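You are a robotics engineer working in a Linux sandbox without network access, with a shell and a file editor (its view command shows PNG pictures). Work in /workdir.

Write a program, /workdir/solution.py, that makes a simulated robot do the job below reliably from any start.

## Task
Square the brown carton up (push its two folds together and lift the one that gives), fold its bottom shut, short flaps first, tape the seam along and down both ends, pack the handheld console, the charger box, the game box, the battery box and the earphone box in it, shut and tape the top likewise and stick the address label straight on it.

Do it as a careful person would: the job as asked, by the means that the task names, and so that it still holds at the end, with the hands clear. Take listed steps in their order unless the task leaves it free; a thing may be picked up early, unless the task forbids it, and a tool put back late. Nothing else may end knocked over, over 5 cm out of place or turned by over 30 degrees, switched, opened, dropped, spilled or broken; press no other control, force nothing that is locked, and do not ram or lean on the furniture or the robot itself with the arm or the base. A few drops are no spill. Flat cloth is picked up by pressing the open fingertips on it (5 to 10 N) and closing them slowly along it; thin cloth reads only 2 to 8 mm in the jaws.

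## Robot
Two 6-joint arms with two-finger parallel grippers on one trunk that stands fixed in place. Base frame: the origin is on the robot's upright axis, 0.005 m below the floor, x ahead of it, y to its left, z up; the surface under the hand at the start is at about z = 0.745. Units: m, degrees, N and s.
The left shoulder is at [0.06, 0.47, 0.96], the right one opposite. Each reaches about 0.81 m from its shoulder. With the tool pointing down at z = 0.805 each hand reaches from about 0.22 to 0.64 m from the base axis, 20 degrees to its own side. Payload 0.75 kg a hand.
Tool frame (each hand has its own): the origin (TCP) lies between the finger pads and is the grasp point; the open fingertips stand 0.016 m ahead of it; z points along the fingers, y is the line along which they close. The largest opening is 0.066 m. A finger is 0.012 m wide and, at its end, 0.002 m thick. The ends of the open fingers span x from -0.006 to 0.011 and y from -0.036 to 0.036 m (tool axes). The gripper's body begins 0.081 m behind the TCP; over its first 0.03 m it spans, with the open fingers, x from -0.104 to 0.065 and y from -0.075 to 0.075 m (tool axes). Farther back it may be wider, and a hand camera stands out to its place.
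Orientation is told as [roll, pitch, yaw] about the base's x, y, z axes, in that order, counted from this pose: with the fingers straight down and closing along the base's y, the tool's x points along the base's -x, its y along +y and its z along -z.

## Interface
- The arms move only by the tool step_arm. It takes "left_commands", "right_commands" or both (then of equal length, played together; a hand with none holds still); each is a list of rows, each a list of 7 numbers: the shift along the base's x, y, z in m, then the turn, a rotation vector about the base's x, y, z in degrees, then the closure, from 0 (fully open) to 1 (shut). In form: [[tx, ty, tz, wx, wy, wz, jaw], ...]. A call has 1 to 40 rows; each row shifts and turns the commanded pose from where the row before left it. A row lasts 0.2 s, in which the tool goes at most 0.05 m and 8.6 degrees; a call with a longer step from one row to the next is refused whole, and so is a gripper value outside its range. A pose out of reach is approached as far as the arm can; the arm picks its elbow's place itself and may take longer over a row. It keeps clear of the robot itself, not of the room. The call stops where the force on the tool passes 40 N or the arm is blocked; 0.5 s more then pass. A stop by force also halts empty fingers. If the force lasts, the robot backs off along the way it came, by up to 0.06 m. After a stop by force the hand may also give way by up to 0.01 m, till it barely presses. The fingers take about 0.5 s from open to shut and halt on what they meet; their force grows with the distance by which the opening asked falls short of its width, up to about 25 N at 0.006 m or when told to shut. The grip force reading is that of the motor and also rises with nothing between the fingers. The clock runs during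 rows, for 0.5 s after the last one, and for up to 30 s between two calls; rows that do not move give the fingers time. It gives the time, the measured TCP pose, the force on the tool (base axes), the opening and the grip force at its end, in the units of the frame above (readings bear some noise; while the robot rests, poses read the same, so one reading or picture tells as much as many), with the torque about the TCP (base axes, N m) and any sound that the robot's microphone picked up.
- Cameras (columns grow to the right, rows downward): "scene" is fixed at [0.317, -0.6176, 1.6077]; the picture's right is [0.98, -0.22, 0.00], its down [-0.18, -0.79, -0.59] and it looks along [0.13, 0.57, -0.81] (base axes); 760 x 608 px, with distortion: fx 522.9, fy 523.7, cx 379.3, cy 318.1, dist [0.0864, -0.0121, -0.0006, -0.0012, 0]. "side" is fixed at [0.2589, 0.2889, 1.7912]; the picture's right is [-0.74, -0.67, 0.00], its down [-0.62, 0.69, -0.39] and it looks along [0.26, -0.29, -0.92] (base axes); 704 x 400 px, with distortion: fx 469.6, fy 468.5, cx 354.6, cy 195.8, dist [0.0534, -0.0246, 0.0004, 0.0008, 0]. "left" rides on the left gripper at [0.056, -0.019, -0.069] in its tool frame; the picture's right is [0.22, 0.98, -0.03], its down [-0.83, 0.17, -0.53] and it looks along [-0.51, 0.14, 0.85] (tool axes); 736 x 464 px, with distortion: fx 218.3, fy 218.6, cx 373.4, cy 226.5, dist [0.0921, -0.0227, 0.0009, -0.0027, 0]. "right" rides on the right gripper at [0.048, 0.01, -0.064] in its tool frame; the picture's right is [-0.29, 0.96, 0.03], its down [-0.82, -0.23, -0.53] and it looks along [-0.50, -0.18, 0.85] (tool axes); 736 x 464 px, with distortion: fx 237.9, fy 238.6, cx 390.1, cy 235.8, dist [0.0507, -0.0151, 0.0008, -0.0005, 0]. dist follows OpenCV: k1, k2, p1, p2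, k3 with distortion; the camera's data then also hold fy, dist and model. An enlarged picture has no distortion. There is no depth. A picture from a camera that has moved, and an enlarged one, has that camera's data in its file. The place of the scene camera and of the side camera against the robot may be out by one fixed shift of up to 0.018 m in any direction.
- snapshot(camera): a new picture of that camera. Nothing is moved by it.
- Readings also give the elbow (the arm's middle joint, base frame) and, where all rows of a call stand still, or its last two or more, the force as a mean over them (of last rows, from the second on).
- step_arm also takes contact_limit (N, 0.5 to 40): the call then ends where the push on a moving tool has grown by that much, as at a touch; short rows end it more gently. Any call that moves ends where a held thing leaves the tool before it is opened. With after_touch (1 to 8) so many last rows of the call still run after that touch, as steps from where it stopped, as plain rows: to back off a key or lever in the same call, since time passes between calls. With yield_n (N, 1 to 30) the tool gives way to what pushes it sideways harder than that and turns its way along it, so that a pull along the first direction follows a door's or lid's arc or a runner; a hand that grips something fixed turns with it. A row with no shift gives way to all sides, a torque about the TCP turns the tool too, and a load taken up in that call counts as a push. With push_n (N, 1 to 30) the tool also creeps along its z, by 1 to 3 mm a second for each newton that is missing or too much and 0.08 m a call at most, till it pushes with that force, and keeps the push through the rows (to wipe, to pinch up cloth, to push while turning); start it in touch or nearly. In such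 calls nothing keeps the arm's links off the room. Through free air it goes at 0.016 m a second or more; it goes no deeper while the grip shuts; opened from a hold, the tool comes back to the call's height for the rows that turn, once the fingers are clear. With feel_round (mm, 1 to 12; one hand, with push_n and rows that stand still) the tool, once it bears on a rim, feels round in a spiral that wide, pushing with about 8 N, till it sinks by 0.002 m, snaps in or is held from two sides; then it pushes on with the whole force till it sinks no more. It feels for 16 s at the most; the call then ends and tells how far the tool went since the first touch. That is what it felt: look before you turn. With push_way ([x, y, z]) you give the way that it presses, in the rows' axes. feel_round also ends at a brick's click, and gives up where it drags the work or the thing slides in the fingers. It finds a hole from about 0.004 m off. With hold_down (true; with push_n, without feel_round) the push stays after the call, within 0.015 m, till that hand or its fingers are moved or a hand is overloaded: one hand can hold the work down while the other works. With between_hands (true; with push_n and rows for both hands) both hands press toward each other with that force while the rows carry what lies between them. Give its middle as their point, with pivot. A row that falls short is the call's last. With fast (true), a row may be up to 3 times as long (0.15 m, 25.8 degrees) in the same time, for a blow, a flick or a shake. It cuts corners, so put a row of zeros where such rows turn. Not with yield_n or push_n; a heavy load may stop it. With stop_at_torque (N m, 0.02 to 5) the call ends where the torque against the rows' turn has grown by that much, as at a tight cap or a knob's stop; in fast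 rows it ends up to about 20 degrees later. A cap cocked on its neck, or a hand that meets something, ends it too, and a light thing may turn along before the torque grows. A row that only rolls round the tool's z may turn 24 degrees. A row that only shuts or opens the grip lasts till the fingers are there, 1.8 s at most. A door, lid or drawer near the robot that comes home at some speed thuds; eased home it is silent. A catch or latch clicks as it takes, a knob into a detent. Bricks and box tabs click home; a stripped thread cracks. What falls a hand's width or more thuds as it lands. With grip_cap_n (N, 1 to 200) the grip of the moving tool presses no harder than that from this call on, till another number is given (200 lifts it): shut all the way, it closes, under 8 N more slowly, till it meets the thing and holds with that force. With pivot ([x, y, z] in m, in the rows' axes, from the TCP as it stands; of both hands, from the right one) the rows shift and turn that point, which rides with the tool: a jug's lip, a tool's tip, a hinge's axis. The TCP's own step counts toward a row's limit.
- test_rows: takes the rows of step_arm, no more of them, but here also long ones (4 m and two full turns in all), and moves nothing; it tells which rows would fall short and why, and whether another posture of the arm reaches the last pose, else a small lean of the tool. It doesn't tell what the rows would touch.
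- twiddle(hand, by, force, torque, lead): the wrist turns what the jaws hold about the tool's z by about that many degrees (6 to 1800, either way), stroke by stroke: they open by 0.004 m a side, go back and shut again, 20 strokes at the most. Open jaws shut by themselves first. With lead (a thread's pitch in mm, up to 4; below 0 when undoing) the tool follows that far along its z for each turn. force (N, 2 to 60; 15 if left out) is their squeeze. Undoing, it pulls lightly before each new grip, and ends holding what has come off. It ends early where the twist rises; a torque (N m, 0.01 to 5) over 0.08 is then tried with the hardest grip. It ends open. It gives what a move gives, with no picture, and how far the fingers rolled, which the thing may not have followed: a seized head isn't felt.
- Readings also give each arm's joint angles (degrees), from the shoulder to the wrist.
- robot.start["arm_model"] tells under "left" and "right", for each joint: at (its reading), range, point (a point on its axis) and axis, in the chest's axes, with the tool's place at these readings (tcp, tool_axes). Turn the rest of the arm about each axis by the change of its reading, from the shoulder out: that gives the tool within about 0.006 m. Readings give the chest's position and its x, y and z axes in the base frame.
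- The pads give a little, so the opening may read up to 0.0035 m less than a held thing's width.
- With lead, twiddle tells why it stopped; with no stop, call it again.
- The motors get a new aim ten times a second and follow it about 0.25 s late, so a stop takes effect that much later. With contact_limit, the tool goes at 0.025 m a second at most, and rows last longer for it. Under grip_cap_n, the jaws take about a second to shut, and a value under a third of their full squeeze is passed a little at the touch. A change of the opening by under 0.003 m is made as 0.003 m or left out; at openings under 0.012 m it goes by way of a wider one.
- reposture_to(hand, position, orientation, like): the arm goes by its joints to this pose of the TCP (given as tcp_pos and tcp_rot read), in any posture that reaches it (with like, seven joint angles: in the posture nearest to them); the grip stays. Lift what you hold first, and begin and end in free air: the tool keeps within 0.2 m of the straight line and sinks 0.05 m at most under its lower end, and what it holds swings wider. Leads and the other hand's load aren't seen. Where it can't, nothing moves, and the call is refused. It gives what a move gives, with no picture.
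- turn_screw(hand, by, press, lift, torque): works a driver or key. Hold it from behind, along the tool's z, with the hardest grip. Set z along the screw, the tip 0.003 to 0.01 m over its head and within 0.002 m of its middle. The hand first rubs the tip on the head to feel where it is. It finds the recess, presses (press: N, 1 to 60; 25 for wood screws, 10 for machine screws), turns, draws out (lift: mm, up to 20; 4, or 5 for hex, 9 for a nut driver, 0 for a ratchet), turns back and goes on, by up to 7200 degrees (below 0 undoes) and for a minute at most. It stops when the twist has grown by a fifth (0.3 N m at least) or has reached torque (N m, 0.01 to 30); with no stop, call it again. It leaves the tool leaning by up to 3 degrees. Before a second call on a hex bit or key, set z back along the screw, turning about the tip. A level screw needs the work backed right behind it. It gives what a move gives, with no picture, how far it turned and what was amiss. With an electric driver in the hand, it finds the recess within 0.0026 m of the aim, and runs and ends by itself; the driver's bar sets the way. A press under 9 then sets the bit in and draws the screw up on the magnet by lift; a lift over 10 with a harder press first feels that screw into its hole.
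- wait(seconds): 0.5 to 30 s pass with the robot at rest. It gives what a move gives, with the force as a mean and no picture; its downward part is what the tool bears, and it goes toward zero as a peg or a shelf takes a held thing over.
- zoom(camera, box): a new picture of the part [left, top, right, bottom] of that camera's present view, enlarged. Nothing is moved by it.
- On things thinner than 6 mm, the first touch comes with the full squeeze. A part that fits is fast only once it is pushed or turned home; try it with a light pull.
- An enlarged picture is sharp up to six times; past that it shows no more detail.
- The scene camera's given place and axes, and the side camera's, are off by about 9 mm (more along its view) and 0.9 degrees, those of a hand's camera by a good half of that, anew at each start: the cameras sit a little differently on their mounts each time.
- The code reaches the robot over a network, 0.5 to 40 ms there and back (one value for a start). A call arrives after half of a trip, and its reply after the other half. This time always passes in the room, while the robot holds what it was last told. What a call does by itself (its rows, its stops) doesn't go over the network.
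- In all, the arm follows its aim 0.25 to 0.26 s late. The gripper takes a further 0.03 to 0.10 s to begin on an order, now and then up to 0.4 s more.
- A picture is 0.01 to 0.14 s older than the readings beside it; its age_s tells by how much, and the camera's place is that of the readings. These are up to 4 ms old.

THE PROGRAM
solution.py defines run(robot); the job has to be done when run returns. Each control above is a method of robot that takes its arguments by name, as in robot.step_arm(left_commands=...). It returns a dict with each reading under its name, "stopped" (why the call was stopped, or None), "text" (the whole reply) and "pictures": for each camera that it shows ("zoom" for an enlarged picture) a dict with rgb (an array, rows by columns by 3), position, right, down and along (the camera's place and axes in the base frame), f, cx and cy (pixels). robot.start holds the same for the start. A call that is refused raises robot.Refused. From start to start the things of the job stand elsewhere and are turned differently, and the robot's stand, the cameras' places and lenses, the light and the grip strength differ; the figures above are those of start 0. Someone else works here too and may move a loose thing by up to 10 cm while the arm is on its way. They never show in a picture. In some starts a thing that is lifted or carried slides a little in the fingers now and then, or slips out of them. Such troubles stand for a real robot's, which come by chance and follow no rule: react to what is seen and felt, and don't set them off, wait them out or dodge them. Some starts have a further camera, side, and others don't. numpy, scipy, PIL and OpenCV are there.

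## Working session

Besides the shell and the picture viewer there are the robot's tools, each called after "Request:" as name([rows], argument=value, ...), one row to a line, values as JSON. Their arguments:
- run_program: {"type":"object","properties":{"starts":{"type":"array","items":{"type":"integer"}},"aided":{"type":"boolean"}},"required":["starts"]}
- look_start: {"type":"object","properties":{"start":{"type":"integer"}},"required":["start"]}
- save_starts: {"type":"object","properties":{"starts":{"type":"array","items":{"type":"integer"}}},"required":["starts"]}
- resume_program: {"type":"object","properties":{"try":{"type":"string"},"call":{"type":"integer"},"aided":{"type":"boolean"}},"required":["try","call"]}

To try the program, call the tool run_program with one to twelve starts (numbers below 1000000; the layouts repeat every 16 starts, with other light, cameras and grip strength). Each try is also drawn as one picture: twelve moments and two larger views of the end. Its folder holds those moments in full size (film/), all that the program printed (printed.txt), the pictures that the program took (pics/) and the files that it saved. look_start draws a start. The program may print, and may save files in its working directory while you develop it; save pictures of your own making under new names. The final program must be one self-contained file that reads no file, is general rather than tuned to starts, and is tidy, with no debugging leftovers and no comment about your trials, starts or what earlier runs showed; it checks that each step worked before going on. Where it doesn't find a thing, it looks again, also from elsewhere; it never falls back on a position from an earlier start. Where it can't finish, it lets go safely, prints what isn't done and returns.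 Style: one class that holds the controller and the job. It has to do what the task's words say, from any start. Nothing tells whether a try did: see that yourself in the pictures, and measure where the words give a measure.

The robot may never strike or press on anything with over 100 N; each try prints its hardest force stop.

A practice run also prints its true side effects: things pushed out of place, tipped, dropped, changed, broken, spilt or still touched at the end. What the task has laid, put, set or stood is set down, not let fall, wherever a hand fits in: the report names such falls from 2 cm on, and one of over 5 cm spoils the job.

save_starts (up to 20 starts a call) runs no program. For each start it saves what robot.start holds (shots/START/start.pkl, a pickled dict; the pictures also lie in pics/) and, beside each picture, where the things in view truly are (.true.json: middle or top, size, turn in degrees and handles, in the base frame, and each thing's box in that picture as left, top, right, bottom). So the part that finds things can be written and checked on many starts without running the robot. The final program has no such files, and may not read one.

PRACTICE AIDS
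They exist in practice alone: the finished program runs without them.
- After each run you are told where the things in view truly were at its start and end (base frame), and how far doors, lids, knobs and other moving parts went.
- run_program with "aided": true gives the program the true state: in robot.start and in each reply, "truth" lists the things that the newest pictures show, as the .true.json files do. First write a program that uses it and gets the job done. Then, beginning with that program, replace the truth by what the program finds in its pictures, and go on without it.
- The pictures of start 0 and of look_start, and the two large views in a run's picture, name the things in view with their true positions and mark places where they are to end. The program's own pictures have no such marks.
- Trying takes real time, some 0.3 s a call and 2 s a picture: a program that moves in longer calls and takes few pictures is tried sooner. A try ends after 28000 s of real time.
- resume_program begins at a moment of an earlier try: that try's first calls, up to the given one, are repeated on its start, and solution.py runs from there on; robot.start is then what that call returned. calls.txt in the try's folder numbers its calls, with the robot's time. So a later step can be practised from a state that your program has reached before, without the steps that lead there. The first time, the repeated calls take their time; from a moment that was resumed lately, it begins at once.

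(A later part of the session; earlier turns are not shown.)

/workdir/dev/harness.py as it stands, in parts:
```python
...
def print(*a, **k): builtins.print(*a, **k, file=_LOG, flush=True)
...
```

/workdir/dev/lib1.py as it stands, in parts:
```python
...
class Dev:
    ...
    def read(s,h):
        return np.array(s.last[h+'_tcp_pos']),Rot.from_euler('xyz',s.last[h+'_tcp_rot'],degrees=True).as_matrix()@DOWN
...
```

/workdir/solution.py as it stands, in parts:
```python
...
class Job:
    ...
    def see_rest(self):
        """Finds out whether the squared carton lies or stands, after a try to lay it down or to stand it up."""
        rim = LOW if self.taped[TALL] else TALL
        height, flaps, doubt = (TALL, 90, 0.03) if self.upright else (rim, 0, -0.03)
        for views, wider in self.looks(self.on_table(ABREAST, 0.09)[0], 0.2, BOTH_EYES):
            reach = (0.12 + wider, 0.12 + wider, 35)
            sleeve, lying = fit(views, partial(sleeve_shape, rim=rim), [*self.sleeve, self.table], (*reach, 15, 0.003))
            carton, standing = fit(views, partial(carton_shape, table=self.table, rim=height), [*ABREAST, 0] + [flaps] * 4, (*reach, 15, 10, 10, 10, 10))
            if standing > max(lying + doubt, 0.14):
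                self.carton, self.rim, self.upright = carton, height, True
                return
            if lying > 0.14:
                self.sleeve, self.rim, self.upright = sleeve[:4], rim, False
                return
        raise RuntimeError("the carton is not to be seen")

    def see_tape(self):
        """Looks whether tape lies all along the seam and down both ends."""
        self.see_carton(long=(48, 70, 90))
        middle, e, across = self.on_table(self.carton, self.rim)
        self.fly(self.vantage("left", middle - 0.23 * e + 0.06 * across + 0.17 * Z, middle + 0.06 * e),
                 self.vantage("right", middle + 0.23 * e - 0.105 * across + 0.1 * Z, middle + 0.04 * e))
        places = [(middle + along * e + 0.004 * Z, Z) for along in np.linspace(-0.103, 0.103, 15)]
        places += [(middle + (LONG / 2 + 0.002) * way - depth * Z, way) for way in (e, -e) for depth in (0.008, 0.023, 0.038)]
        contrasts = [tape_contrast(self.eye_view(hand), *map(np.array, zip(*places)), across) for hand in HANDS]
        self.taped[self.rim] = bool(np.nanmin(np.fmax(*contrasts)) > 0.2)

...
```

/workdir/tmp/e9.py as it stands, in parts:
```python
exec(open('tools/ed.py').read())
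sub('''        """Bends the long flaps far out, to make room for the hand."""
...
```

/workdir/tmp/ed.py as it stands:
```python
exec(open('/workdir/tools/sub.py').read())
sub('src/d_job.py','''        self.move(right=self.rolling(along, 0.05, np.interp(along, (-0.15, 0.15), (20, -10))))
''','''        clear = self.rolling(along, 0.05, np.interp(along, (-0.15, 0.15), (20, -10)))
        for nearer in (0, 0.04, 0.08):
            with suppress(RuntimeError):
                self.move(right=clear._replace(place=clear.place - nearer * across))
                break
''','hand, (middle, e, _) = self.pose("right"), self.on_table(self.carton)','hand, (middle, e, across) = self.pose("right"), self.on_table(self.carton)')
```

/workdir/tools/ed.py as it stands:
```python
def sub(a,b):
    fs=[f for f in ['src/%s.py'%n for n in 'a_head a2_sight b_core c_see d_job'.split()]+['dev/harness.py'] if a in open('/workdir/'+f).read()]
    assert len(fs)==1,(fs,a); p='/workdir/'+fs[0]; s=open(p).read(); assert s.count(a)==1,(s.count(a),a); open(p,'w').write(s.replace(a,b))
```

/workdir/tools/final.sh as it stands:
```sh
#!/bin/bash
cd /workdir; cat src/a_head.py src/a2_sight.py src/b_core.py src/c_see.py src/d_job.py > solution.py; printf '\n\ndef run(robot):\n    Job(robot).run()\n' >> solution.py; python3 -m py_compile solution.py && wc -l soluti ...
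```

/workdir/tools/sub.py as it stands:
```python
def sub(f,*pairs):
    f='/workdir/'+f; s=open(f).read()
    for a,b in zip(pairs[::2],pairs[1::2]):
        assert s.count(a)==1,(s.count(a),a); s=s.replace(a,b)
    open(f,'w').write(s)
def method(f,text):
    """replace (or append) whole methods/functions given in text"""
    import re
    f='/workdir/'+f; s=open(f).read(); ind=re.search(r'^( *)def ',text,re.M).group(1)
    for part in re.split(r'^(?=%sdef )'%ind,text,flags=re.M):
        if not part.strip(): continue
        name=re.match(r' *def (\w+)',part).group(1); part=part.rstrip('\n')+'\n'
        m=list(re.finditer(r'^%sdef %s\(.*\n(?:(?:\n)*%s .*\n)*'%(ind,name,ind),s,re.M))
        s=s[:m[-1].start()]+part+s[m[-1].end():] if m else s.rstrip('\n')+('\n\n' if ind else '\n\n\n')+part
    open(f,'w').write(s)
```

```bash
cd /workdir && cp tmp/solution_128.py solution.py; cat $(ls -d runs/*_start720005 | tail -1)/log.txt | cut -c1-150; grep -B7 -A2 "inside gam" runs/136_start720003/log.txt | cut -c1-130
```

```text
[420, -89, -1, 0] ([-20, 49], [1, -1]) ([-26, 47], [0, 1])
[430, -97, -12, -26] ([7, 50], [-5, 0]) ([13, 49], [6, 0])
[438, -96, -55, -71] ([36, 31], [0, 6]) ([49, 21], [5, 3])
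[435, -93, -106, -105] ([43, -7], [1, 5]) ([52, -11], [0, 4])
[433, -93, -65, -63] ([35, 32], [0, -1]) ([45, 28], [1, -1])
[433, -93, -65, -63] ([32, 97], [2, -1]) ([45, 92], [0, -2])
[433, -93, -65, -63] ([35, 116], [0, -1]) ([48, 113], [-1, -1])
  item game box [556, 352, -34, 98, 5, 0, 0, 0] [8, 1, 0, -6] [0.67]
  clasp the game box [51.0, 49.3]
  overhang game box [0.52, 0.52] 0.0
  carton [428, 58, -92, 1, 3, 1, -62, -58] err [7, 1, 0, 0, 2, 1, 0, 3] [0.3] #42
  item game box [459, -18, -3, 98, 1, 0, 0, 0] [6, -2, 2, -9] [0.6, 0.43]
  item game box [457, -16, -3, 96, 7, 0, 0, 0] [4, 0, 2, -4] [0.44]
  items cha[8, 1, 1, -7] bat[8, 1, 0, -8] ear[8, 0, 0, -6] [0.42, 0.53, 0.63] #46
  inside gam[73, 27, 19]/0
  drag charger box [  0.667   0.322 -66.24 ] [  0.61    0.342 -66.24 ]
  carton [427, 58, -91, 0, 3, 1, -63, -58] err [6, 1, 0, -1, 2, 1, -1, 3] [0.31] #47
```

```bash
cd /workdir; grep -n "self.find(\|score [<>]" src/c_see.py src/d_job.py | sed -E 's/^([^ ]*) +/\1 /' | sed -E 's/partial\([^)]*\)+//' | cut -c1-170; cat > tools/margins.py <<'E'
import glob,re,numpy as np,collections,sys
S=collections.defaultdict(list); bad=[]; rep=collections.Counter(); N=collections.Counter()
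for f in sorted(glob.glob('/workdir/runs/*/log.txt')):
    run=f.split('/')[-2]
    if int(run[:3])<int(sys.argv[1]): continue
    st=''; cnt=collections.Counter()
    for l in open(f):
        if l.startswith('=='): st=l.split()[1]; N[st]+=1
        w=l.split()[:1]
        if w and w[0] in ('sleeve','carton','stands','lies','gun','label','held','item'):
            m=re.search(r'\[([\d., ]+)\]( #\d+)?$',l.strip())
            if not m: continue
            sc=[float(x) for x in m[1].split(',')]; S[w[0]+(':'+st if w[0] in('carton','sleeve') else '')].append((max(sc) if w[0] in('carton','stands','lies') else sc[-1],run))
            if w[0]=='carton' and len(sc)>9:
                cnt[st]+=1; e=re.search(r'err (\[.*?\])',l)
                if e and max(map(abs,eval(e[1])[4:]))>15: bad.append((run,st,eval(e[1])[4:]))
        if w==['tape']:
            a,b=l.split()[2:4]; S['tape '+l.split()[1]].append((min(max(int(c,16) if c!='.' else -1 for c in p) for p in zip(a,b) if p!=('.','.'))/10,run))
    for k,v in cnt.items(): rep[k]+=v>1
for k,v in S.items(): v.sort(); print('%-14s n=%-4d low %s median %.2f'%(k,len(v),[x for x,_ in v[:3]],v[len(v)//2][0]))
print(bad); print({k:(v,N[k]) for k,v in rep.items()})
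E
python3 tools/margins.py 95
```

```text
src/c_see.py:62: if score > sure:
src/c_see.py:67: self.sleeve = self.find("the carton", , [*self.sleeve, self.table], (0.12, 0.16, 35, 60, 0.003), 0.12, BOTH_EYES, glance)[:4]
src/c_see.py:74: self.carton = self.find("the carton", shape, self.carton, (0.11, 0.11, 25, 12, 10, 10, 12, 12), 0.14, BOTH_EYES, rivals=rivals)
src/c_see.py:120: self.gun = self.find("the tape gun", shape, self.gun, (0.14, 0.14, 35, 0.012), 0.22, RIGHT_EYE, glance)
src/c_see.py:124: self.label = self.find("the label", shape, self.label, (0.14, 0.14, 35, 0.015), 0.3, RIGHT_EYE, glance)
src/c_see.py:135: if score < max(0.25, rival - 0.05):
src/c_see.py:145: return found[0] if score > centred + 0.05 else 0
src/c_see.py:175: if score > 0.25:
src/c_see.py:199: self.boards = [self.find("a board", shape, [*np.mean([thing[:2] for thing in things], 0), 0, self.table], (0.09, 0.09, 90, 0.002), 0.2, eye, True)
src/d_job.py:282: if score < 0.15:
src/d_job.py:554: if score > 0.18 and any(paleness(view, 0.8 * face + 0.2 * face.mean((0, 1)), top[None]) > 1.45 for view in views):
label          n=206  low [0.39, 0.4, 0.41] median 0.60
gun            n=556  low [0.31, 0.32, 0.32] median 0.49
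sleeve:table   n=84   low [0.14, 0.15, 0.15] median 0.21
sleeve:open    n=177  low [0.15, 0.16, 0.16] median 0.22
sleeve:square  n=92   low [0.17, 0.17, 0.18] median 0.24
stands         n=158  low [0.16, 0.17, 0.17] median 0.24
carton:short1  n=83   low [0.22, 0.23, 0.23] median 0.31
carton:slide1  n=80   low [0.24, 0.24, 0.24] median 0.30
carton:long1   n=88   low [0.15, 0.2, 0.21] median 0.31
held           n=152  low [0.23, 0.24, 0.24] median 0.38
carton:tape1   n=145  low [0.18, 0.2, 0.2] median 0.28
tape True      n=140  low [0.2, 0.2, 0.3] median 0.50
carton:flip    n=74   low [0.2, 0.21, 0.21] median 0.29
lies           n=74   low [0.15, 0.17, 0.17] median 0.22
carton:splay   n=84   low [0.18, 0.19, 0.2] median 0.27
item           n=1269 low [0.32, 0.34, 0.35] median 0.57
carton:pack    n=602  low [0.2, 0.2, 0.2] median 0.27
carton:short2  n=71   low [0.25, 0.25, 0.25] median 0.31
carton:slide3  n=70   low [0.27, 0.28, 0.29] median 0.35
carton:long2   n=88   low [0.16, 0.27, 0.28] median 0.36
carton:tape2   n=125  low [0.15, 0.15, 0.16] median 0.29
carton:label   n=119  low [0.18, 0.19, 0.22] median 0.30
tape False     n=34   low [0.0, 0.0, 0.0] median 0.00
carton:        n=11   low [0.21, 0.22, 0.22] median 0.26
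sleeve:        n=4    low [0.21, 0.23, 0.23] median 0.23
sleeve:stand   n=2    low [0.23, 0.24] median 0.24
[('127_start5009', 'splay', [3, 0, 98, 0]), ('134_start800007', '', [-3, -55, 0, 0]), ('135_start800007', '', [-4, 59, 1, 1]), ('135_start800007', '', [-3, -79, 0, 2]), ('136_start720004', 'short1', [-69, -2, -3, 2]), ('136_start720005', 'splay', [3, 1, -69, -1]), ('136_start720005', 'splay', [1, 2, -61, -1])]
{'short1': (0, 83), 'long1': (0, 80), 'splay': (2, 74), 'short2': (0, 71), 'long2': (2, 70), '': (2, 0)}
```

```bash
cd /workdir && cat >> tools/margins.py <<'E'
for k in sys.argv[2:]: print('>',k,[(x,r.replace('_start','/')) for x,r in (S[k][::-1] if 'False' in k else S[k])[:7]])
E
python3 tools/margins.py 95 sleeve:table lies stands carton:long1 carton:tape2 'tape True' 'tape False' | grep '^>'; grep -c "tape False" runs/1*/log.txt | grep -v ':0' | tr '\n' ' '
```

```text
> sleeve:table [(0.14, '136/720004'), (0.15, '136/720007'), (0.15, '136/720010'), (0.16, '136/720005'), (0.17, '105/58'), (0.17, '119/6002'), (0.17, '119/6010')]
> lies [(0.15, '119/6001'), (0.17, '095/0'), (0.17, '127/5009'), (0.18, '095/3'), (0.18, '102/49'), (0.18, '126/5009'), (0.18, '136/720004')]
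> stands [(0.16, '106/71'), (0.17, '102/49'), (0.17, '136/720004'), (0.18, '108/116'), (0.18, '119/6001'), (0.18, '136/720004'), (0.19, '095/0')]
> carton:long1 [(0.15, '126/5014'), (0.2, '136/720004'), (0.21, '126/5008'), (0.22, '126/5014'), (0.23, '102/49'), (0.24, '106/71'), (0.24, '110/150')]
> carton:tape2 [(0.15, '126/5012'), (0.15, '126/5012'), (0.16, '126/5012'), (0.16, '126/5012'), (0.16, '126/5012'), (0.16, '126/5012'), (0.16, '126/5012')]
> tape True [(0.2, '126/320011'), (0.2, '136/720012'), (0.3, '095/11'), (0.3, '104/59'), (0.3, '105/57'), (0.3, '106/71'), (0.3, '106/72')]
> tape False [(0.0, '126/5022'), (0.0, '126/5021'), (0.0, '126/5021'), (0.0, '126/5021'), (0.0, '126/5021'), (0.0, '126/5021'), (0.0, '126/5012')]
runs/126_start5008/log.txt:5 runs/126_start5010/log.txt:5 runs/126_start5012/log.txt:5 runs/126_start5021/log.txt:5 runs/126_start5022/log.txt:1 
```

```bash
cd /workdir && grep -h "tape True" runs/126_start320011/log.txt runs/136_start720012/log.txt; grep -h "tape False" runs/09[4-9]*/log.txt runs/126_start5022/log.txt runs/126_start5010/log.txt | head -14
```

```text
  tape True abccddddddddddc...baa c888999aaaaaa..224... #24
  tape True 9abbcccddddcdcb...a97 aabbbbcdddcd...223... #25
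  tape True 8abbccccccccbc7...655 cbbbcccccdcc...656... #87
  tape False 8abcccdddddcccc...cba .........bccccc000... #23
  tape False 9abcccddddccccc...bba ........bbccccc000... #29
  tape False 89bcccddddccccc...cba .........bbcccc000... #36
  tape False 89abbbccbbbbbbb...bbb 89aabbbbbbccd..770... #21
  tape False 89abbcbcbbbbbab...baa 889aabbbbccdd..780... #28
  tape False 99abcccccbbbbab...bba 889aabbbbccdd..680... #34
  tape False cdeffffffffffff...fdd ddffffffffff...00a... #22
  tape False adeffffffffffff...edd deffffffffff...70a... #29
  tape False adeffffffffffff...fdd deffffffffff...70a... #35
  tape False 74221.444411111...000 0010000000363..100... #21
  tape False 87110.d...00003...000 0000000002302..100... #82
  tape False d8010....901004...000 ...0000000302f..78... #84
  tape False 89010...d.10001...001 0000000000402..000... #82
  tape False 1110047cb801012...000 021110153.0000..00... #95
```

```bash
cd /workdir && python3 - <<'E'
exec(open('tools/ed.py').read())
sub('np.nanmin(np.fmax(*contrasts)) > 0.2)','np.nanmin(np.fmax(*contrasts)) > 0.15)')
sub('            if lying > 0.14:','            if lying > 0.13:')
E
tools/final.sh && cp solution.py tmp/solution_140.py && rm -rf tmp/src_140 && cp -r src tmp/src_140; python3 -m pyflakes solution.py 2>&1 | head; grep -nE "truth|open\(|pickle|DRY" solution.py
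```

```text
1553 solution.py
python3.13: No module named pyflakes
```

Request:
run_program(starts=[960000,960001,960003,960004,960005,960006,960007,960009,960010,960011,960012,960014])

```text
start 960000: the program ran to its end; ended at 1031 s after 577 calls; force stops 0; side effects: none; picture: runs/140_start960000/film.png
truly, at the start (base frame, m): brown carton middle [0.402, 0.072, 0.747], turned -82.0 degrees; handheld console middle [0.537, 0.358, 0.763], turned -112.0 degrees; brown carton inside top [0.358, 0.066, 0.824], turned -82.0 degrees; charger box middle [0.614, 0.282, 0.771], turned 17.0 degrees; game box middle [0.645, 0.416, 0.763], turned -106.0 degrees; battery box middle [0.71, 0.264, 0.764], turned -159.0 degrees; earphone box middle [0.721, 0.377, 0.767], turned 164.0 degrees; address label middle [0.314, -0.424, 0.828], turned -101.0 degrees; brown carton back bottom flap middle [0.334, -0.088, 0.756], turned to 0.0 degrees (shut 90.0, open 0.0); brown carton back wall middle [0.422, -0.076, 0.756], turned to 178.0 degrees (shut 90.0, open 0.0); brown carton front bottom flap middle [0.314, 0.06, 0.747], turned to 0.0 degrees (shut 90.0, open 0.0); brown carton left bottom flap middle [0.313, 0.096, 0.754], turned to 0.0 degrees (shut 90.0, open 0.0); brown carton right bottom flap middle [0.343, -0.122, 0.75], turned to -0.0 degrees (shut 90.0, open 0.0); brown carton left wall middle [0.397, 0.107, 0.754], turned to 2.0 degrees (shut 90.0, open 0.0); brown carton right wall middle [0.427, -0.111, 0.75], turned to 2.0 degrees (shut 90.0, open 0.0); brown carton back top flap middle [0.51, -0.064, 0.756], turned to 0.0 degrees (shut 90.0, open 0.0)
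truly, at the end (base frame, m): brown carton middle [0.514, 0.039, 0.798], turned -68.0 degrees; handheld console middle [0.416, 0.074, 0.762], turned -159.0 degrees; brown carton inside top [0.443, 0.01, 0.753], turned -68.0 degrees; charger box middle [0.417, -0.006, 0.766], turned 21.0 degrees; game box middle [0.494, -0.043, 0.762], turned 19.0 degrees; battery box middle [0.48, 0.025, 0.759], turned -159.0 degrees; earphone box middle [0.473, 0.027, 0.783], turned -159.0 degrees; address label middle [0.42, 0.002, 0.85], turned -158.0 degrees; brown carton left top flap middle [0.416, 0.078, 0.844], turned to 90.0 degrees (shut 90.0, open 0.0); brown carton left wall middle [0.401, 0.113, 0.798], turned to 89.3 degrees (shut 90.0, open 0.0); brown carton back top flap middle [0.407, -0.006, 0.848], turned to 90.3 degrees (shut 90.0, open 0.0); brown carton front top flap middle [0.478, 0.025, 0.848], turned to 90.2 degrees (shut 90.0, open 0.0); brown carton back wall middle [0.372, -0.02, 0.798], turned to 90.7 degrees (shut 90.0, open 0.0); brown carton left bottom flap middle [0.416, 0.078, 0.751], turned to 89.7 degrees (shut 90.0, open 0.0); brown carton right top flap middle [0.47, -0.059, 0.844], turned to 90.0 degrees (shut 90.0, open 0.0); label feeder middle [0.338, -0.427, 0.791], turned -102.0 degrees
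truly, parts that move: brown carton back bottom flap turns from 90 (shut) to 0 (open) degrees: 0 at the start, -2.7 to 90.3 on the way, 90 at the end; brown carton back wall turns from 90 (shut) to 0 (open) degrees: 178 at the start, 45 to 178 on the way, 90.7 at the end; brown carton front bottom flap turns from 90 (shut) to 0 (open) degrees: 0 at the start, 0 to 90.3 on the way, 90 at the end; brown carton left bottom flap turns from 90 (shut) to 0 (open) degrees: 0 at the start, 0 to 140.9 on the way, 89.7 at the end; brown carton right bottom flap turns from 90 (shut) to 0 (open) degrees: -0 at the start, -0 to 140.4 on the way, 89.8 at the end; brown carton left wall turns from 90 (shut) to 0 (open) degrees: 2 at the start, 2 to 90.1 on the way, 89.3 at the end; brown carton right wall turns from 90 (shut) to 0 (open) degrees: 2 at the start, 2 to 135 on the way, 89.3 at the end; brown carton back top flap turns from 90 (shut) to 0 (open) degrees: 0 at the start, -106.9 to 90.3 on the way, 90.3 at the end
The carton is packed, taped and labelled.

start 960001: the program ran to its end; ended at 981 s after 552 calls; force stops 0; side effects: none; picture: runs/140_start960001/film.png
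truly, at the start (base frame, m): handheld console middle [0.456, 0.378, 0.753], turned 21.0 degrees; brown carton inside top [0.456, 0.078, 0.813], turned -115.0 degrees; charger box middle [0.499, 0.296, 0.76], turned 163.0 degrees; game box middle [0.57, 0.385, 0.752], turned 83.0 degrees; battery box middle [0.623, 0.263, 0.753], turned 15.0 degrees; earphone box middle [0.651, 0.373, 0.756], turned 165.0 degrees; address label middle [0.408, -0.4, 0.818], turned -96.0 degrees; brown carton back bottom flap middle [0.352, -0.039, 0.746], turned to 0.0 degrees (shut 90.0, open 0.0); brown carton back wall middle [0.432, -0.076, 0.746], turned to 178.0 degrees (shut 90.0, open 0.0); brown carton back top flap middle [0.513, -0.114, 0.746], turned to 0.0 degrees (shut 90.0, open 0.0); brown carton front bottom flap middle [0.415, 0.097, 0.737], turned to 0.0 degrees (shut 90.0, open 0.0); brown carton left bottom flap middle [0.434, 0.127, 0.743], turned to 0.0 degrees (shut 90.0, open 0.0); black job board middle [0.568, 0.354, 0.739], turned -117.0 degrees; brown carton left wall middle [0.511, 0.091, 0.743], turned to 2.0 degrees (shut 90.0, open 0.0); red tape gun middle [0.479, -0.289, 0.772], turned -6.0 degrees; brown carton front top flap middle [0.576, 0.022, 0.737], turned to 0.0 degrees (shut 90.0, open 0.0)
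truly, at the end (base frame, m): brown carton middle [0.516, 0.037, 0.787], turned -68.0 degrees; handheld console middle [0.421, 0.074, 0.752], turned 20.0 degrees; brown carton inside top [0.445, 0.009, 0.743], turned -68.0 degrees; charger box middle [0.417, -0.01, 0.756], turned -158.0 degrees; game box middle [0.502, -0.047, 0.751], turned 21.0 degrees; battery box middle [0.484, 0.022, 0.749], turned 22.0 degrees; earphone box middle [0.482, 0.026, 0.772], turned -159.0 degrees; address label middle [0.424, -0.002, 0.84], turned -157.0 degrees; brown carton left top flap middle [0.418, 0.076, 0.834], turned to 90.0 degrees (shut 90.0, open 0.0); brown carton left wall middle [0.403, 0.112, 0.787], turned to 89.5 degrees (shut 90.0, open 0.0); brown carton back top flap middle [0.41, -0.007, 0.838], turned to 90.3 degrees (shut 90.0, open 0.0); brown carton front top flap middle [0.481, 0.023, 0.838], turned to 90.2 degrees (shut 90.0, open 0.0); brown carton left bottom flap middle [0.418, 0.076, 0.74], turned to 89.7 degrees (shut 90.0, open 0.0); brown carton back wall middle [0.374, -0.022, 0.787], turned to 90.5 degrees (shut 90.0, open 0.0); brown carton right top flap middle [0.473, -0.06, 0.834], turned to 90.0 degrees (shut 90.0, open 0.0); brown carton back bottom flap middle [0.41, -0.007, 0.737], turned to 90.0 degrees (shut 90.0, open 0.0)
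truly, parts that move: brown carton back bottom flap turns from 90 (shut) to 0 (open) degrees: 0 at the start, -2.5 to 90.3 on the way, 90 at the end; brown carton back wall turns from 90 (shut) to 0 (open) degrees: 178 at the start, 45 to 178 on the way, 90.5 at the end; brown carton back top flap turns from 90 (shut) to 0 (open) degrees: 0 at the start, -106 to 90.3 on the way, 90.3 at the end; brown carton front bottom flap turns from 90 (shut) to 0 (open) degrees: 0 at the start, -0.8 to 90.3 on the way, 90 at the end; brown carton left bottom flap turns from 90 (shut) to 0 (open) degrees: 0 at the start, 0 to 141 on the way, 89.7 at the end; brown carton left wall turns from 90 (shut) to 0 (open) degrees: 2 at the start, 2 to 89.8 on the way, 89.5 at the end; brown carton front top flap turns from 90 (shut) to 0 (open) degrees: 0 at the start, -110.5 to 90.3 on the way, 90.2 at the end; brown carton right wall turns from 90 (shut) to 0 (open) degrees: 2 at the start, 2 to 135 on the way, 89.5 at the end
The carton is packed, taped and labelled.

start 960003: the program ran to its end; ended at 1055 s after 591 calls; force stops 0; side effects: none; picture: runs/140_start960003/film.png
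truly, at the start (base frame, m): brown carton middle [0.487, 0.044, 0.751], turned -101.0 degrees; handheld console middle [0.553, 0.242, 0.767], turned 154.0 degrees; brown carton inside top [0.444, 0.053, 0.827], turned -101.0 degrees; charger box middle [0.659, 0.319, 0.773], turned -67.0 degrees; game box middle [0.548, 0.349, 0.766], turned -35.0 degrees; battery box middle [0.68, 0.433, 0.767], turned 139.0 degrees; earphone box middle [0.575, 0.471, 0.769], turned -85.0 degrees; address label middle [0.291, -0.361, 0.832], turned -104.0 degrees; brown carton back bottom flap middle [0.371, -0.086, 0.76], turned to 0.0 degrees (shut 90.0, open 0.0); brown carton right bottom flap middle [0.368, -0.121, 0.753], turned to -0.0 degrees (shut 90.0, open 0.0); brown carton front bottom flap middle [0.4, 0.061, 0.751], turned to 0.0 degrees (shut 90.0, open 0.0); brown carton back wall middle [0.458, -0.103, 0.76], turned to 178.0 degrees (shut 90.0, open 0.0); brown carton left bottom flap middle [0.411, 0.095, 0.757], turned to 0.0 degrees (shut 90.0, open 0.0); red tape gun middle [0.376, -0.261, 0.786], turned -14.0 degrees; black job board middle [0.594, 0.367, 0.753], turned -24.0 degrees; brown carton left wall middle [0.494, 0.078, 0.757], turned to 2.0 degrees (shut 90.0, open 0.0)
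truly, at the end (base frame, m): brown carton middle [0.504, 0.038, 0.801], turned -68.0 degrees; handheld console middle [0.411, 0.072, 0.766], turned -158.0 degrees; brown carton inside top [0.433, 0.008, 0.757], turned -68.0 degrees; charger box middle [0.408, -0.01, 0.769], turned 23.0 degrees; game box middle [0.492, -0.044, 0.765], turned 21.0 degrees; battery box middle [0.473, 0.022, 0.762], turned -158.0 degrees; earphone box middle [0.469, 0.022, 0.784], turned -68.0 degrees; address label middle [0.406, 0.003, 0.854], turned -157.0 degrees; brown carton left top flap middle [0.406, 0.076, 0.848], turned to 90.0 degrees (shut 90.0, open 0.0); brown carton left wall middle [0.391, 0.111, 0.801], turned to 89.6 degrees (shut 90.0, open 0.0); brown carton back top flap middle [0.398, -0.007, 0.852], turned to 90.3 degrees (shut 90.0, open 0.0); brown carton front top flap middle [0.469, 0.023, 0.852], turned to 90.2 degrees (shut 90.0, open 0.0); brown carton back wall middle [0.363, -0.022, 0.801], turned to 90.4 degrees (shut 90.0, open 0.0); brown carton left bottom flap middle [0.406, 0.076, 0.754], turned to 89.7 degrees (shut 90.0, open 0.0); label feeder middle [0.316, -0.366, 0.794], turned -105.0 degrees; brown carton right top flap middle [0.461, -0.06, 0.848], turned to 90.0 degrees (shut 90.0, open 0.0)
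truly, parts that move: brown carton back bottom flap turns from 90 (shut) to 0 (open) degrees: 0 at the start, -2.3 to 90.3 on the way, 90 at the end; brown carton right bottom flap turns from 90 (shut) to 0 (open) degrees: -0 at the start, -0 to 140.7 on the way, 89.8 at the end; brown carton front bottom flap turns from 90 (shut) to 0 (open) degrees: 0 at the start, 0 to 90.3 on the way, 90 at the end; brown carton back wall turns from 90 (shut) to 0 (open) degrees: 178 at the start, 45 to 178 on the way, 90.4 at the end; brown carton left bottom flap turns from 90 (shut) to 0 (open) degrees: 0 at the start, 0 to 141.5 on the way, 89.7 at the end; brown carton left wall turns from 90 (shut) to 0 (open) degrees: 2 at the start, 2 to 89.7 on the way, 89.6 at the end; brown carton right top flap turns from 90 (shut) to 0 (open) degrees: -0 at the start, -0 to 141 on the way, 90 at the end; brown carton back top flap turns from 90 (shut) to 0 (open) degrees: 0 at the start, -106.1 to 90.3 on the way, 90.3 at the end
The carton is packed, taped and labelled.

start 960004: the program ran to its end; ended at 1027 s after 570 calls; force stops 0; side effects: none; picture: runs/140_start960004/film.png
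truly, at the start (base frame, m): brown carton middle [0.49, 0.021, 0.75], turned -118.0 degrees; handheld console middle [0.514, 0.368, 0.766], turned 40.0 degrees; brown carton inside top [0.451, 0.042, 0.827], turned -118.0 degrees; charger box middle [0.584, 0.288, 0.772], turned -168.0 degrees; game box middle [0.631, 0.424, 0.765], turned -134.0 degrees; battery box middle [0.688, 0.3, 0.766], turned 154.0 degrees; earphone box middle [0.731, 0.359, 0.769], turned 10.0 degrees; address label middle [0.354, -0.453, 0.831], turned -106.0 degrees; brown carton back bottom flap middle [0.341, -0.069, 0.759], turned to 0.0 degrees (shut 90.0, open 0.0); brown carton back wall middle [0.419, -0.111, 0.759], turned to 178.0 degrees (shut 90.0, open 0.0); brown carton front bottom flap middle [0.412, 0.063, 0.75], turned to 0.0 degrees (shut 90.0, open 0.0); brown carton left bottom flap middle [0.432, 0.092, 0.756], turned to 0.0 degrees (shut 90.0, open 0.0); brown carton back top flap middle [0.497, -0.153, 0.759], turned to 0.0 degrees (shut 90.0, open 0.0); brown carton left wall middle [0.507, 0.052, 0.756], turned to 2.0 degrees (shut 90.0, open 0.0); brown carton front top flap middle [0.568, -0.021, 0.75], turned to 0.0 degrees (shut 90.0, open 0.0); brown carton left top flap middle [0.581, 0.012, 0.756], turned to 0.0 degrees (shut 90.0, open 0.0)
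truly, at the end (base frame, m): brown carton middle [0.509, 0.037, 0.801], turned -68.0 degrees; handheld console middle [0.411, 0.073, 0.765], turned 21.0 degrees; brown carton inside top [0.438, 0.009, 0.756], turned -68.0 degrees; charger box middle [0.409, -0.005, 0.768], turned -159.0 degrees; game box middle [0.489, -0.044, 0.764], turned 20.0 degrees; battery box middle [0.478, 0.026, 0.761], turned -159.0 degrees; earphone box middle [0.475, 0.026, 0.783], turned 22.0 degrees; address label middle [0.412, 0.006, 0.853], turned -158.0 degrees; brown carton left top flap middle [0.411, 0.077, 0.847], turned to 90.0 degrees (shut 90.0, open 0.0); brown carton left wall middle [0.397, 0.112, 0.801], turned to 89.6 degrees (shut 90.0, open 0.0); brown carton back top flap middle [0.402, -0.006, 0.851], turned to 90.3 degrees (shut 90.0, open 0.0); brown carton front top flap middle [0.474, 0.023, 0.851], turned to 90.2 degrees (shut 90.0, open 0.0); brown carton left bottom flap middle [0.411, 0.077, 0.754], turned to 89.7 degrees (shut 90.0, open 0.0); brown carton back wall middle [0.366, -0.02, 0.801], turned to 90.4 degrees (shut 90.0, open 0.0); brown carton right top flap middle [0.465, -0.06, 0.847], turned to 90.0 degrees (shut 90.0, open 0.0); brown carton back bottom flap middle [0.402, -0.006, 0.75], turned to 90.0 degrees (shut 90.0, open 0.0)
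truly, parts that move: brown carton back bottom flap turns from 90 (shut) to 0 (open) degrees: 0 at the start, -2.8 to 90.3 on the way, 90 at the end; brown carton back wall turns from 90 (shut) to 0 (open) degrees: 178 at the start, 45 to 178 on the way, 90.4 at the end; brown carton front bottom flap turns from 90 (shut) to 0 (open) degrees: 0 at the start, -1 to 90.3 on the way, 90 at the end; brown carton left bottom flap turns from 90 (shut) to 0 (open) degrees: 0 at the start, -0.1 to 141 on the way, 89.7 at the end; brown carton back top flap turns from 90 (shut) to 0 (open) degrees: 0 at the start, -104.8 to 90.3 on the way, 90.3 at the end; brown carton left wall turns from 90 (shut) to 0 (open) degrees: 2 at the start, 2 to 90.5 on the way, 89.6 at the end; brown carton front top flap turns from 90 (shut) to 0 (open) degrees: 0 at the start, -106.6 to 90.3 on the way, 90.2 at the end; brown carton left top flap turns from 90 (shut) to 0 (open) degrees: 0 at the start, -7.3 to 140.9 on the way, 90 at the end
The carton is packed, taped and labelled.

start 960005: the program ran to its end; ended at 643 s after 330 calls; force stops 0; side effects: none; picture: runs/140_start960005/film.png
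truly, at the start (base frame, m): brown carton middle [0.47, 0.054, 0.746], turned -92.0 degrees; handheld console middle [0.485, 0.475, 0.762], turned 163.0 degrees; brown carton inside top [0.425, 0.055, 0.823], turned -92.0 degrees; charger box middle [0.451, 0.376, 0.769], turned 103.0 degrees; game box middle [0.564, 0.378, 0.761], turned 110.0 degrees; battery box middle [0.482, 0.258, 0.762], turned -174.0 degrees; earphone box middle [0.587, 0.277, 0.765], turned -155.0 degrees; address label middle [0.418, -0.393, 0.828], turned -88.0 degrees; brown carton back bottom flap middle [0.377, -0.093, 0.755], turned to 0.0 degrees (shut 90.0, open 0.0); brown carton front bottom flap middle [0.381, 0.057, 0.746], turned to 0.0 degrees (shut 90.0, open 0.0); brown carton left bottom flap middle [0.386, 0.092, 0.753], turned to 0.0 degrees (shut 90.0, open 0.0); brown carton right bottom flap middle [0.379, -0.128, 0.749], turned to -0.0 degrees (shut 90.0, open 0.0); black job board middle [0.542, 0.367, 0.748], turned -172.0 degrees; brown carton back wall middle [0.465, -0.096, 0.755], turned to 178.0 degrees (shut 90.0, open 0.0); brown carton left wall middle [0.471, 0.089, 0.753], turned to 2.0 degrees (shut 90.0, open 0.0); brown carton right wall middle [0.464, -0.131, 0.749], turned to 2.0 degrees (shut 90.0, open 0.0)
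truly, at the end (base frame, m): brown carton middle [0.563, 0.055, 0.797], turned -96.0 degrees; handheld console middle [0.485, 0.475, 0.762], turned 163.0 degrees; brown carton inside top [0.486, 0.063, 0.752], turned -96.0 degrees; charger box middle [0.451, 0.376, 0.769], turned 103.0 degrees; game box middle [0.564, 0.378, 0.761], turned 110.0 degrees; battery box middle [0.482, 0.258, 0.762], turned -174.0 degrees; earphone box middle [0.587, 0.277, 0.765], turned -155.0 degrees; address label middle [0.418, -0.393, 0.828], turned -88.0 degrees; brown carton back top flap middle [0.392, 0.072, 0.881], turned to -28.7 degrees (shut 90.0, open 0.0); brown carton left top flap middle [0.498, 0.174, 0.882], turned to -0.0 degrees (shut 90.0, open 0.0); brown carton right top flap middle [0.475, -0.049, 0.882], turned to 0.0 degrees (shut 90.0, open 0.0); brown carton back wall middle [0.41, 0.07, 0.797], turned to 90.4 degrees (shut 90.0, open 0.0); brown carton left wall middle [0.498, 0.174, 0.797], turned to 89.6 degrees (shut 90.0, open 0.0); brown carton right wall middle [0.474, -0.049, 0.797], turned to 89.6 degrees (shut 90.0, open 0.0); brown carton front top flap middle [0.563, 0.055, 0.886], turned to 0.2 degrees (shut 90.0, open 0.0); red tape gun middle [0.471, -0.271, 0.781], turned -1.0 degrees
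truly, parts that move: brown carton back bottom flap turns from 90 (shut) to 0 (open) degrees: 0 at the start, -3 to 90.3 on the way, 90.3 at the end; brown carton front bottom flap turns from 90 (shut) to 0 (open) degrees: 0 at the start, -1.4 to 90.3 on the way, 90.1 at the end; brown carton left bottom flap turns from 90 (shut) to 0 (open) degrees: 0 at the start, 0 to 141.9 on the way, 89.8 at the end; brown carton right bottom flap turns from 90 (shut) to 0 (open) degrees: -0 at the start, -0 to 141 on the way, 89.9 at the end; brown carton back wall turns from 90 (shut) to 0 (open) degrees: 178 at the start, 45 to 178 on the way, 90.4 at the end; brown carton left wall turns from 90 (shut) to 0 (open) degrees: 2 at the start, 2 to 89.6 on the way, 89.6 at the end; brown carton right wall turns from 90 (shut) to 0 (open) degrees: 2 at the start, 2 to 135 on the way, 89.6 at the end; brown carton back top flap turns from 90 (shut) to 0 (open) degrees: 0 at the start, -29.2 to 1.1 on the way, -28.7 at the end
Stopped because a long flap stays up. Not done: spread the top flaps, find the items, pack them, fold the top's short flaps, turn the top's seam toward the gun, fold the top's long flaps, tape the top, stick the label on, put the gun back.

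start 960006: the program ran to its end; ended at 600 s after 298 calls; force stops 0; side effects: none; picture: runs/140_start960006/film.png
truly, at the start (base frame, m): brown carton middle [0.469, 0.156, 0.74], turned -95.0 degrees; handheld console middle [0.311, 0.454, 0.756], turned 94.0 degrees; brown carton inside top [0.425, 0.16, 0.817], turned -95.0 degrees; charger box middle [0.391, 0.411, 0.763], turned -95.0 degrees; game box middle [0.378, 0.539, 0.755], turned -41.0 degrees; battery box middle [0.486, 0.427, 0.756], turned 58.0 degrees; earphone box middle [0.504, 0.542, 0.759], turned -32.0 degrees; address label middle [0.461, -0.352, 0.821], turned -83.0 degrees; brown carton back bottom flap middle [0.368, 0.015, 0.749], turned to 0.0 degrees (shut 90.0, open 0.0); brown carton right bottom flap middle [0.368, -0.021, 0.743], turned to -0.0 degrees (shut 90.0, open 0.0); brown carton back wall middle [0.456, 0.007, 0.749], turned to 178.0 degrees (shut 90.0, open 0.0); brown carton right wall middle [0.453, -0.028, 0.743], turned to 2.0 degrees (shut 90.0, open 0.0); black job board middle [0.413, 0.492, 0.742], turned -84.0 degrees; brown carton front bottom flap middle [0.381, 0.164, 0.74], turned to 0.0 degrees (shut 90.0, open 0.0); brown carton left bottom flap middle [0.388, 0.199, 0.746], turned to 0.0 degrees (shut 90.0, open 0.0); brown carton back top flap middle [0.545, -0.001, 0.749], turned to 0.0 degrees (shut 90.0, open 0.0)
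truly, at the end (base frame, m): brown carton middle [0.558, 0.049, 0.791], turned -95.0 degrees; handheld console middle [0.311, 0.454, 0.756], turned 94.0 degrees; brown carton inside top [0.481, 0.056, 0.746], turned -95.0 degrees; charger box middle [0.391, 0.411, 0.763], turned -95.0 degrees; game box middle [0.378, 0.539, 0.755], turned -41.0 degrees; battery box middle [0.486, 0.427, 0.756], turned 58.0 degrees; earphone box middle [0.504, 0.542, 0.759], turned -32.0 degrees; address label middle [0.461, -0.352, 0.821], turned -83.0 degrees; brown carton left top flap middle [0.49, 0.166, 0.876], turned to 0.0 degrees (shut 90.0, open 0.0); brown carton back top flap middle [0.387, 0.062, 0.875], turned to -26.8 degrees (shut 90.0, open 0.0); brown carton right top flap middle [0.472, -0.057, 0.876], turned to 0.0 degrees (shut 90.0, open 0.0); brown carton left wall middle [0.49, 0.166, 0.791], turned to 89.2 degrees (shut 90.0, open 0.0); brown carton right wall middle [0.472, -0.057, 0.791], turned to 89.2 degrees (shut 90.0, open 0.0); brown carton back wall middle [0.405, 0.06, 0.791], turned to 90.8 degrees (shut 90.0, open 0.0); brown carton front top flap middle [0.558, 0.049, 0.879], turned to -0.3 degrees (shut 90.0, open 0.0); red tape gun middle [0.505, -0.222, 0.775], turned 7.0 degrees
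truly, parts that move: brown carton back bottom flap turns from 90 (shut) to 0 (open) degrees: 0 at the start, -2.2 to 90.3 on the way, 90.3 at the end; brown carton right bottom flap turns from 90 (shut) to 0 (open) degrees: -0 at the start, -0 to 140.5 on the way, 89.8 at the end; brown carton back wall turns from 90 (shut) to 0 (open) degrees: 178 at the start, 45 to 178 on the way, 90.8 at the end; brown carton right wall turns from 90 (shut) to 0 (open) degrees: 2 at the start, 2 to 135 on the way, 89.2 at the end; brown carton front bottom flap turns from 90 (shut) to 0 (open) degrees: 0 at the start, -0.6 to 90.3 on the way, 90.1 at the end; brown carton left bottom flap turns from 90 (shut) to 0 (open) degrees: 0 at the start, 0 to 141.3 on the way, 89.8 at the end; brown carton back top flap turns from 90 (shut) to 0 (open) degrees: 0 at the start, -29 to 1.3 on the way, -26.8 at the end; brown carton left wall turns from 90 (shut) to 0 (open) degrees: 2 at the start, 2 to 89.6 on the way, 89.2 at the end
Stopped because a long flap stays up. Not done: spread the top flaps, find the items, pack them, fold the top's short flaps, turn the top's seam toward the gun, fold the top's long flaps, tape the top, stick the label on, put the gun back.

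start 960007: the program ran to its end; ended at 629 s after 321 calls; force stops 0; side effects: none; picture: runs/140_start960007/film.png
truly, at the start (base frame, m): brown carton middle [0.51, 0.07, 0.742], turned -101.0 degrees; handheld console middle [0.452, 0.36, 0.757], turned -81.0 degrees; brown carton inside top [0.466, 0.079, 0.818], turned -101.0 degrees; charger box middle [0.537, 0.267, 0.765], turned -8.0 degrees; game box middle [0.545, 0.402, 0.757], turned -137.0 degrees; battery box middle [0.629, 0.257, 0.758], turned 106.0 degrees; earphone box middle [0.669, 0.34, 0.761], turned 43.0 degrees; address label middle [0.345, -0.392, 0.823], turned -92.0 degrees; brown carton back bottom flap middle [0.393, -0.059, 0.751], turned to 0.0 degrees (shut 90.0, open 0.0); brown carton back wall middle [0.48, -0.077, 0.751], turned to 178.0 degrees (shut 90.0, open 0.0); brown carton front bottom flap middle [0.423, 0.088, 0.742], turned to 0.0 degrees (shut 90.0, open 0.0); brown carton left bottom flap middle [0.433, 0.122, 0.748], turned to 0.0 degrees (shut 90.0, open 0.0); brown carton left wall middle [0.517, 0.105, 0.748], turned to 2.0 degrees (shut 90.0, open 0.0); brown carton back top flap middle [0.567, -0.094, 0.751], turned to 0.0 degrees (shut 90.0, open 0.0); red tape gun middle [0.408, -0.276, 0.777], turned -2.0 degrees; brown carton front top flap middle [0.597, 0.053, 0.742], turned to 0.0 degrees (shut 90.0, open 0.0)
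truly, at the end (base frame, m): brown carton middle [0.552, 0.05, 0.792], turned -97.0 degrees; handheld console middle [0.452, 0.36, 0.757], turned -81.0 degrees; brown carton inside top [0.475, 0.059, 0.748], turned -97.0 degrees; charger box middle [0.537, 0.267, 0.765], turned -8.0 degrees; game box middle [0.545, 0.402, 0.757], turned -137.0 degrees; battery box middle [0.629, 0.257, 0.758], turned 106.0 degrees; earphone box middle [0.669, 0.34, 0.761], turned 43.0 degrees; address label middle [0.345, -0.392, 0.823], turned -92.0 degrees; brown carton back top flap middle [0.379, 0.07, 0.876], turned to -31.1 degrees (shut 90.0, open 0.0); brown carton left top flap middle [0.488, 0.17, 0.877], turned to 0.0 degrees (shut 90.0, open 0.0); brown carton right top flap middle [0.462, -0.052, 0.877], turned to -0.0 degrees (shut 90.0, open 0.0); brown carton back wall middle [0.399, 0.067, 0.792], turned to 90.4 degrees (shut 90.0, open 0.0); brown carton left wall middle [0.488, 0.17, 0.792], turned to 89.6 degrees (shut 90.0, open 0.0); brown carton right wall middle [0.462, -0.052, 0.792], turned to 89.6 degrees (shut 90.0, open 0.0); red tape gun middle [0.426, -0.274, 0.777], turned -3.0 degrees; brown carton front top flap middle [0.552, 0.05, 0.881], turned to -0.4 degrees (shut 90.0, open 0.0)
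truly, parts that move: brown carton back bottom flap turns from 90 (shut) to 0 (open) degrees: 0 at the start, -2.5 to 90.3 on the way, 90.3 at the end; brown carton back wall turns from 90 (shut) to 0 (open) degrees: 178 at the start, 45 to 178 on the way, 90.4 at the end; brown carton front bottom flap turns from 90 (shut) to 0 (open) degrees: 0 at the start, -1.5 to 90.3 on the way, 90.1 at the end; brown carton left bottom flap turns from 90 (shut) to 0 (open) degrees: 0 at the start, 0 to 141.3 on the way, 89.8 at the end; brown carton left wall turns from 90 (shut) to 0 (open) degrees: 2 at the start, 2 to 89.8 on the way, 89.6 at the end; brown carton back top flap turns from 90 (shut) to 0 (open) degrees: 0 at the start, -31.7 to 1.4 on the way, -31.1 at the end; brown carton front top flap turns from 90 (shut) to 0 (open) degrees: 0 at the start, -2 to 2.8 on the way, -0.4 at the end; brown carton right bottom flap turns from 90 (shut) to 0 (open) degrees: -0 at the start, -0 to 140.8 on the way, 89.8 at the end
Stopped because a long flap stays up. Not done: spread the top flaps, find the items, pack them, fold the top's short flaps, turn the top's seam toward the gun, fold the top's long flaps, tape the top, stick the label on, put the gun back.

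start 960009: the program ran to its end; ended at 936 s after 522 calls; force stops 0; side effects: none; picture: runs/140_start960009/film.png
truly, at the start (base frame, m): brown carton middle [0.445, 0.083, 0.742], turned -89.0 degrees; handheld console middle [0.365, 0.463, 0.758], turned -125.0 degrees; brown carton inside top [0.4, 0.082, 0.819], turned -89.0 degrees; charger box middle [0.446, 0.345, 0.766], turned 147.0 degrees; game box middle [0.476, 0.452, 0.758], turned -5.0 degrees; battery box middle [0.55, 0.344, 0.759], turned -125.0 degrees; earphone box middle [0.582, 0.459, 0.762], turned -120.0 degrees; address label middle [0.39, -0.376, 0.823], turned -91.0 degrees; brown carton back bottom flap middle [0.359, -0.069, 0.751], turned to 0.0 degrees (shut 90.0, open 0.0); brown carton front bottom flap middle [0.356, 0.081, 0.742], turned to 0.0 degrees (shut 90.0, open 0.0); brown carton left bottom flap middle [0.359, 0.116, 0.748], turned to 0.0 degrees (shut 90.0, open 0.0); brown carton back wall middle [0.448, -0.067, 0.751], turned to 178.0 degrees (shut 90.0, open 0.0); brown carton left wall middle [0.444, 0.118, 0.748], turned to 2.0 degrees (shut 90.0, open 0.0); brown carton right wall middle [0.448, -0.102, 0.744], turned to 2.0 degrees (shut 90.0, open 0.0); brown carton back top flap middle [0.536, -0.065, 0.751], turned to 0.0 degrees (shut 90.0, open 0.0); brown carton front top flap middle [0.533, 0.085, 0.742], turned to 0.0 degrees (shut 90.0, open 0.0)
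truly, at the end (base frame, m): brown carton middle [0.518, 0.04, 0.792], turned -67.0 degrees; handheld console middle [0.42, 0.075, 0.757], turned -159.0 degrees; brown carton inside top [0.447, 0.01, 0.748], turned -67.0 degrees; charger box middle [0.42, -0.01, 0.762], turned -158.0 degrees; game box middle [0.505, -0.045, 0.757], turned 21.0 degrees; battery box middle [0.485, 0.025, 0.754], turned -158.0 degrees; earphone box middle [0.481, 0.024, 0.779], turned -67.0 degrees; address label middle [0.423, 0.001, 0.845], turned -157.0 degrees; brown carton left top flap middle [0.419, 0.078, 0.839], turned to 90.0 degrees (shut 90.0, open 0.0); brown carton left wall middle [0.404, 0.113, 0.792], turned to 89.3 degrees (shut 90.0, open 0.0); brown carton front top flap middle [0.483, 0.025, 0.843], turned to 90.2 degrees (shut 90.0, open 0.0); brown carton back top flap middle [0.412, -0.006, 0.843], turned to 90.3 degrees (shut 90.0, open 0.0); brown carton left bottom flap middle [0.419, 0.078, 0.746], turned to 89.7 degrees (shut 90.0, open 0.0); brown carton back wall middle [0.377, -0.021, 0.792], turned to 90.7 degrees (shut 90.0, open 0.0); brown carton right top flap middle [0.475, -0.058, 0.839], turned to 90.0 degrees (shut 90.0, open 0.0); brown carton front bottom flap middle [0.483, 0.025, 0.742], turned to 90.0 degrees (shut 90.0, open 0.0)
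truly, parts that move: brown carton back bottom flap turns from 90 (shut) to 0 (open) degrees: 0 at the start, -2.8 to 90.3 on the way, 90 at the end; brown carton front bottom flap turns from 90 (shut) to 0 (open) degrees: 0 at the start, 0 to 90.3 on the way, 90 at the end; brown carton left bottom flap turns from 90 (shut) to 0 (open) degrees: 0 at the start, 0 to 141.7 on the way, 89.7 at the end; brown carton back wall turns from 90 (shut) to 0 (open) degrees: 178 at the start, 45 to 178 on the way, 90.7 at the end; brown carton left wall turns from 90 (shut) to 0 (open) degrees: 2 at the start, 2 to 89.6 on the way, 89.3 at the end; brown carton right wall turns from 90 (shut) to 0 (open) degrees: 2 at the start, 2 to 135 on the way, 89.3 at the end; brown carton back top flap turns from 90 (shut) to 0 (open) degrees: 0 at the start, -105.6 to 90.3 on the way, 90.3 at the end; brown carton front top flap turns from 90 (shut) to 0 (open) degrees: 0 at the start, -109 to 90.3 on the way, 90.2 at the end
The carton is packed, taped and labelled.

start 960010: the program ran to its end; ended at 1182 s after 647 calls; force stops 0; side effects: none; picture: runs/140_start960010/film.png
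truly, at the start (base frame, m): handheld console middle [0.703, 0.539, 0.754], turned -83.0 degrees; brown carton inside top [0.438, 0.246, 0.815], turned -99.0 degrees; charger box middle [0.607, 0.56, 0.762], turned -162.0 degrees; game box middle [0.619, 0.462, 0.754], turned -46.0 degrees; battery box middle [0.524, 0.571, 0.755], turned 179.0 degrees; earphone box middle [0.496, 0.478, 0.758], turned 45.0 degrees; address label middle [0.408, -0.381, 0.82], turned -86.0 degrees; brown carton right bottom flap middle [0.371, 0.069, 0.741], turned to -0.0 degrees (shut 90.0, open 0.0); brown carton back bottom flap middle [0.372, 0.105, 0.748], turned to 0.0 degrees (shut 90.0, open 0.0); brown carton right wall middle [0.454, 0.057, 0.741], turned to 2.0 degrees (shut 90.0, open 0.0); brown carton back wall middle [0.46, 0.092, 0.748], turned to 178.0 degrees (shut 90.0, open 0.0); brown carton left bottom flap middle [0.403, 0.287, 0.745], turned to 0.0 degrees (shut 90.0, open 0.0); brown carton front bottom flap middle [0.394, 0.253, 0.738], turned to 0.0 degrees (shut 90.0, open 0.0); brown carton left wall middle [0.487, 0.274, 0.745], turned to 2.0 degrees (shut 90.0, open 0.0); brown carton right top flap middle [0.539, 0.044, 0.741], turned to -0.0 degrees (shut 90.0, open 0.0); brown carton back top flap middle [0.548, 0.078, 0.748], turned to 0.0 degrees (shut 90.0, open 0.0)
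truly, at the end (base frame, m): brown carton middle [0.512, 0.04, 0.789], turned -67.0 degrees; handheld console middle [0.413, 0.075, 0.754], turned 22.0 degrees; brown carton inside top [0.442, 0.01, 0.744], turned -67.0 degrees; charger box middle [0.416, -0.009, 0.758], turned -158.0 degrees; game box middle [0.494, -0.044, 0.753], turned 20.0 degrees; battery box middle [0.479, 0.024, 0.75], turned -159.0 degrees; earphone box middle [0.478, 0.023, 0.774], turned 112.0 degrees; address label middle [0.417, -0.003, 0.842], turned -157.0 degrees; brown carton left top flap middle [0.414, 0.077, 0.836], turned to 89.9 degrees (shut 90.0, open 0.0); brown carton left wall middle [0.398, 0.112, 0.789], turned to 89.2 degrees (shut 90.0, open 0.0); brown carton front top flap middle [0.477, 0.025, 0.84], turned to 90.2 degrees (shut 90.0, open 0.0); brown carton back top flap middle [0.407, -0.007, 0.84], turned to 90.2 degrees (shut 90.0, open 0.0); brown carton left bottom flap middle [0.414, 0.077, 0.742], turned to 89.7 degrees (shut 90.0, open 0.0); brown carton back wall middle [0.372, -0.022, 0.789], turned to 90.8 degrees (shut 90.0, open 0.0); brown carton right top flap middle [0.47, -0.059, 0.836], turned to 89.9 degrees (shut 90.0, open 0.0); brown carton front bottom flap middle [0.477, 0.025, 0.738], turned to 90.0 degrees (shut 90.0, open 0.0)
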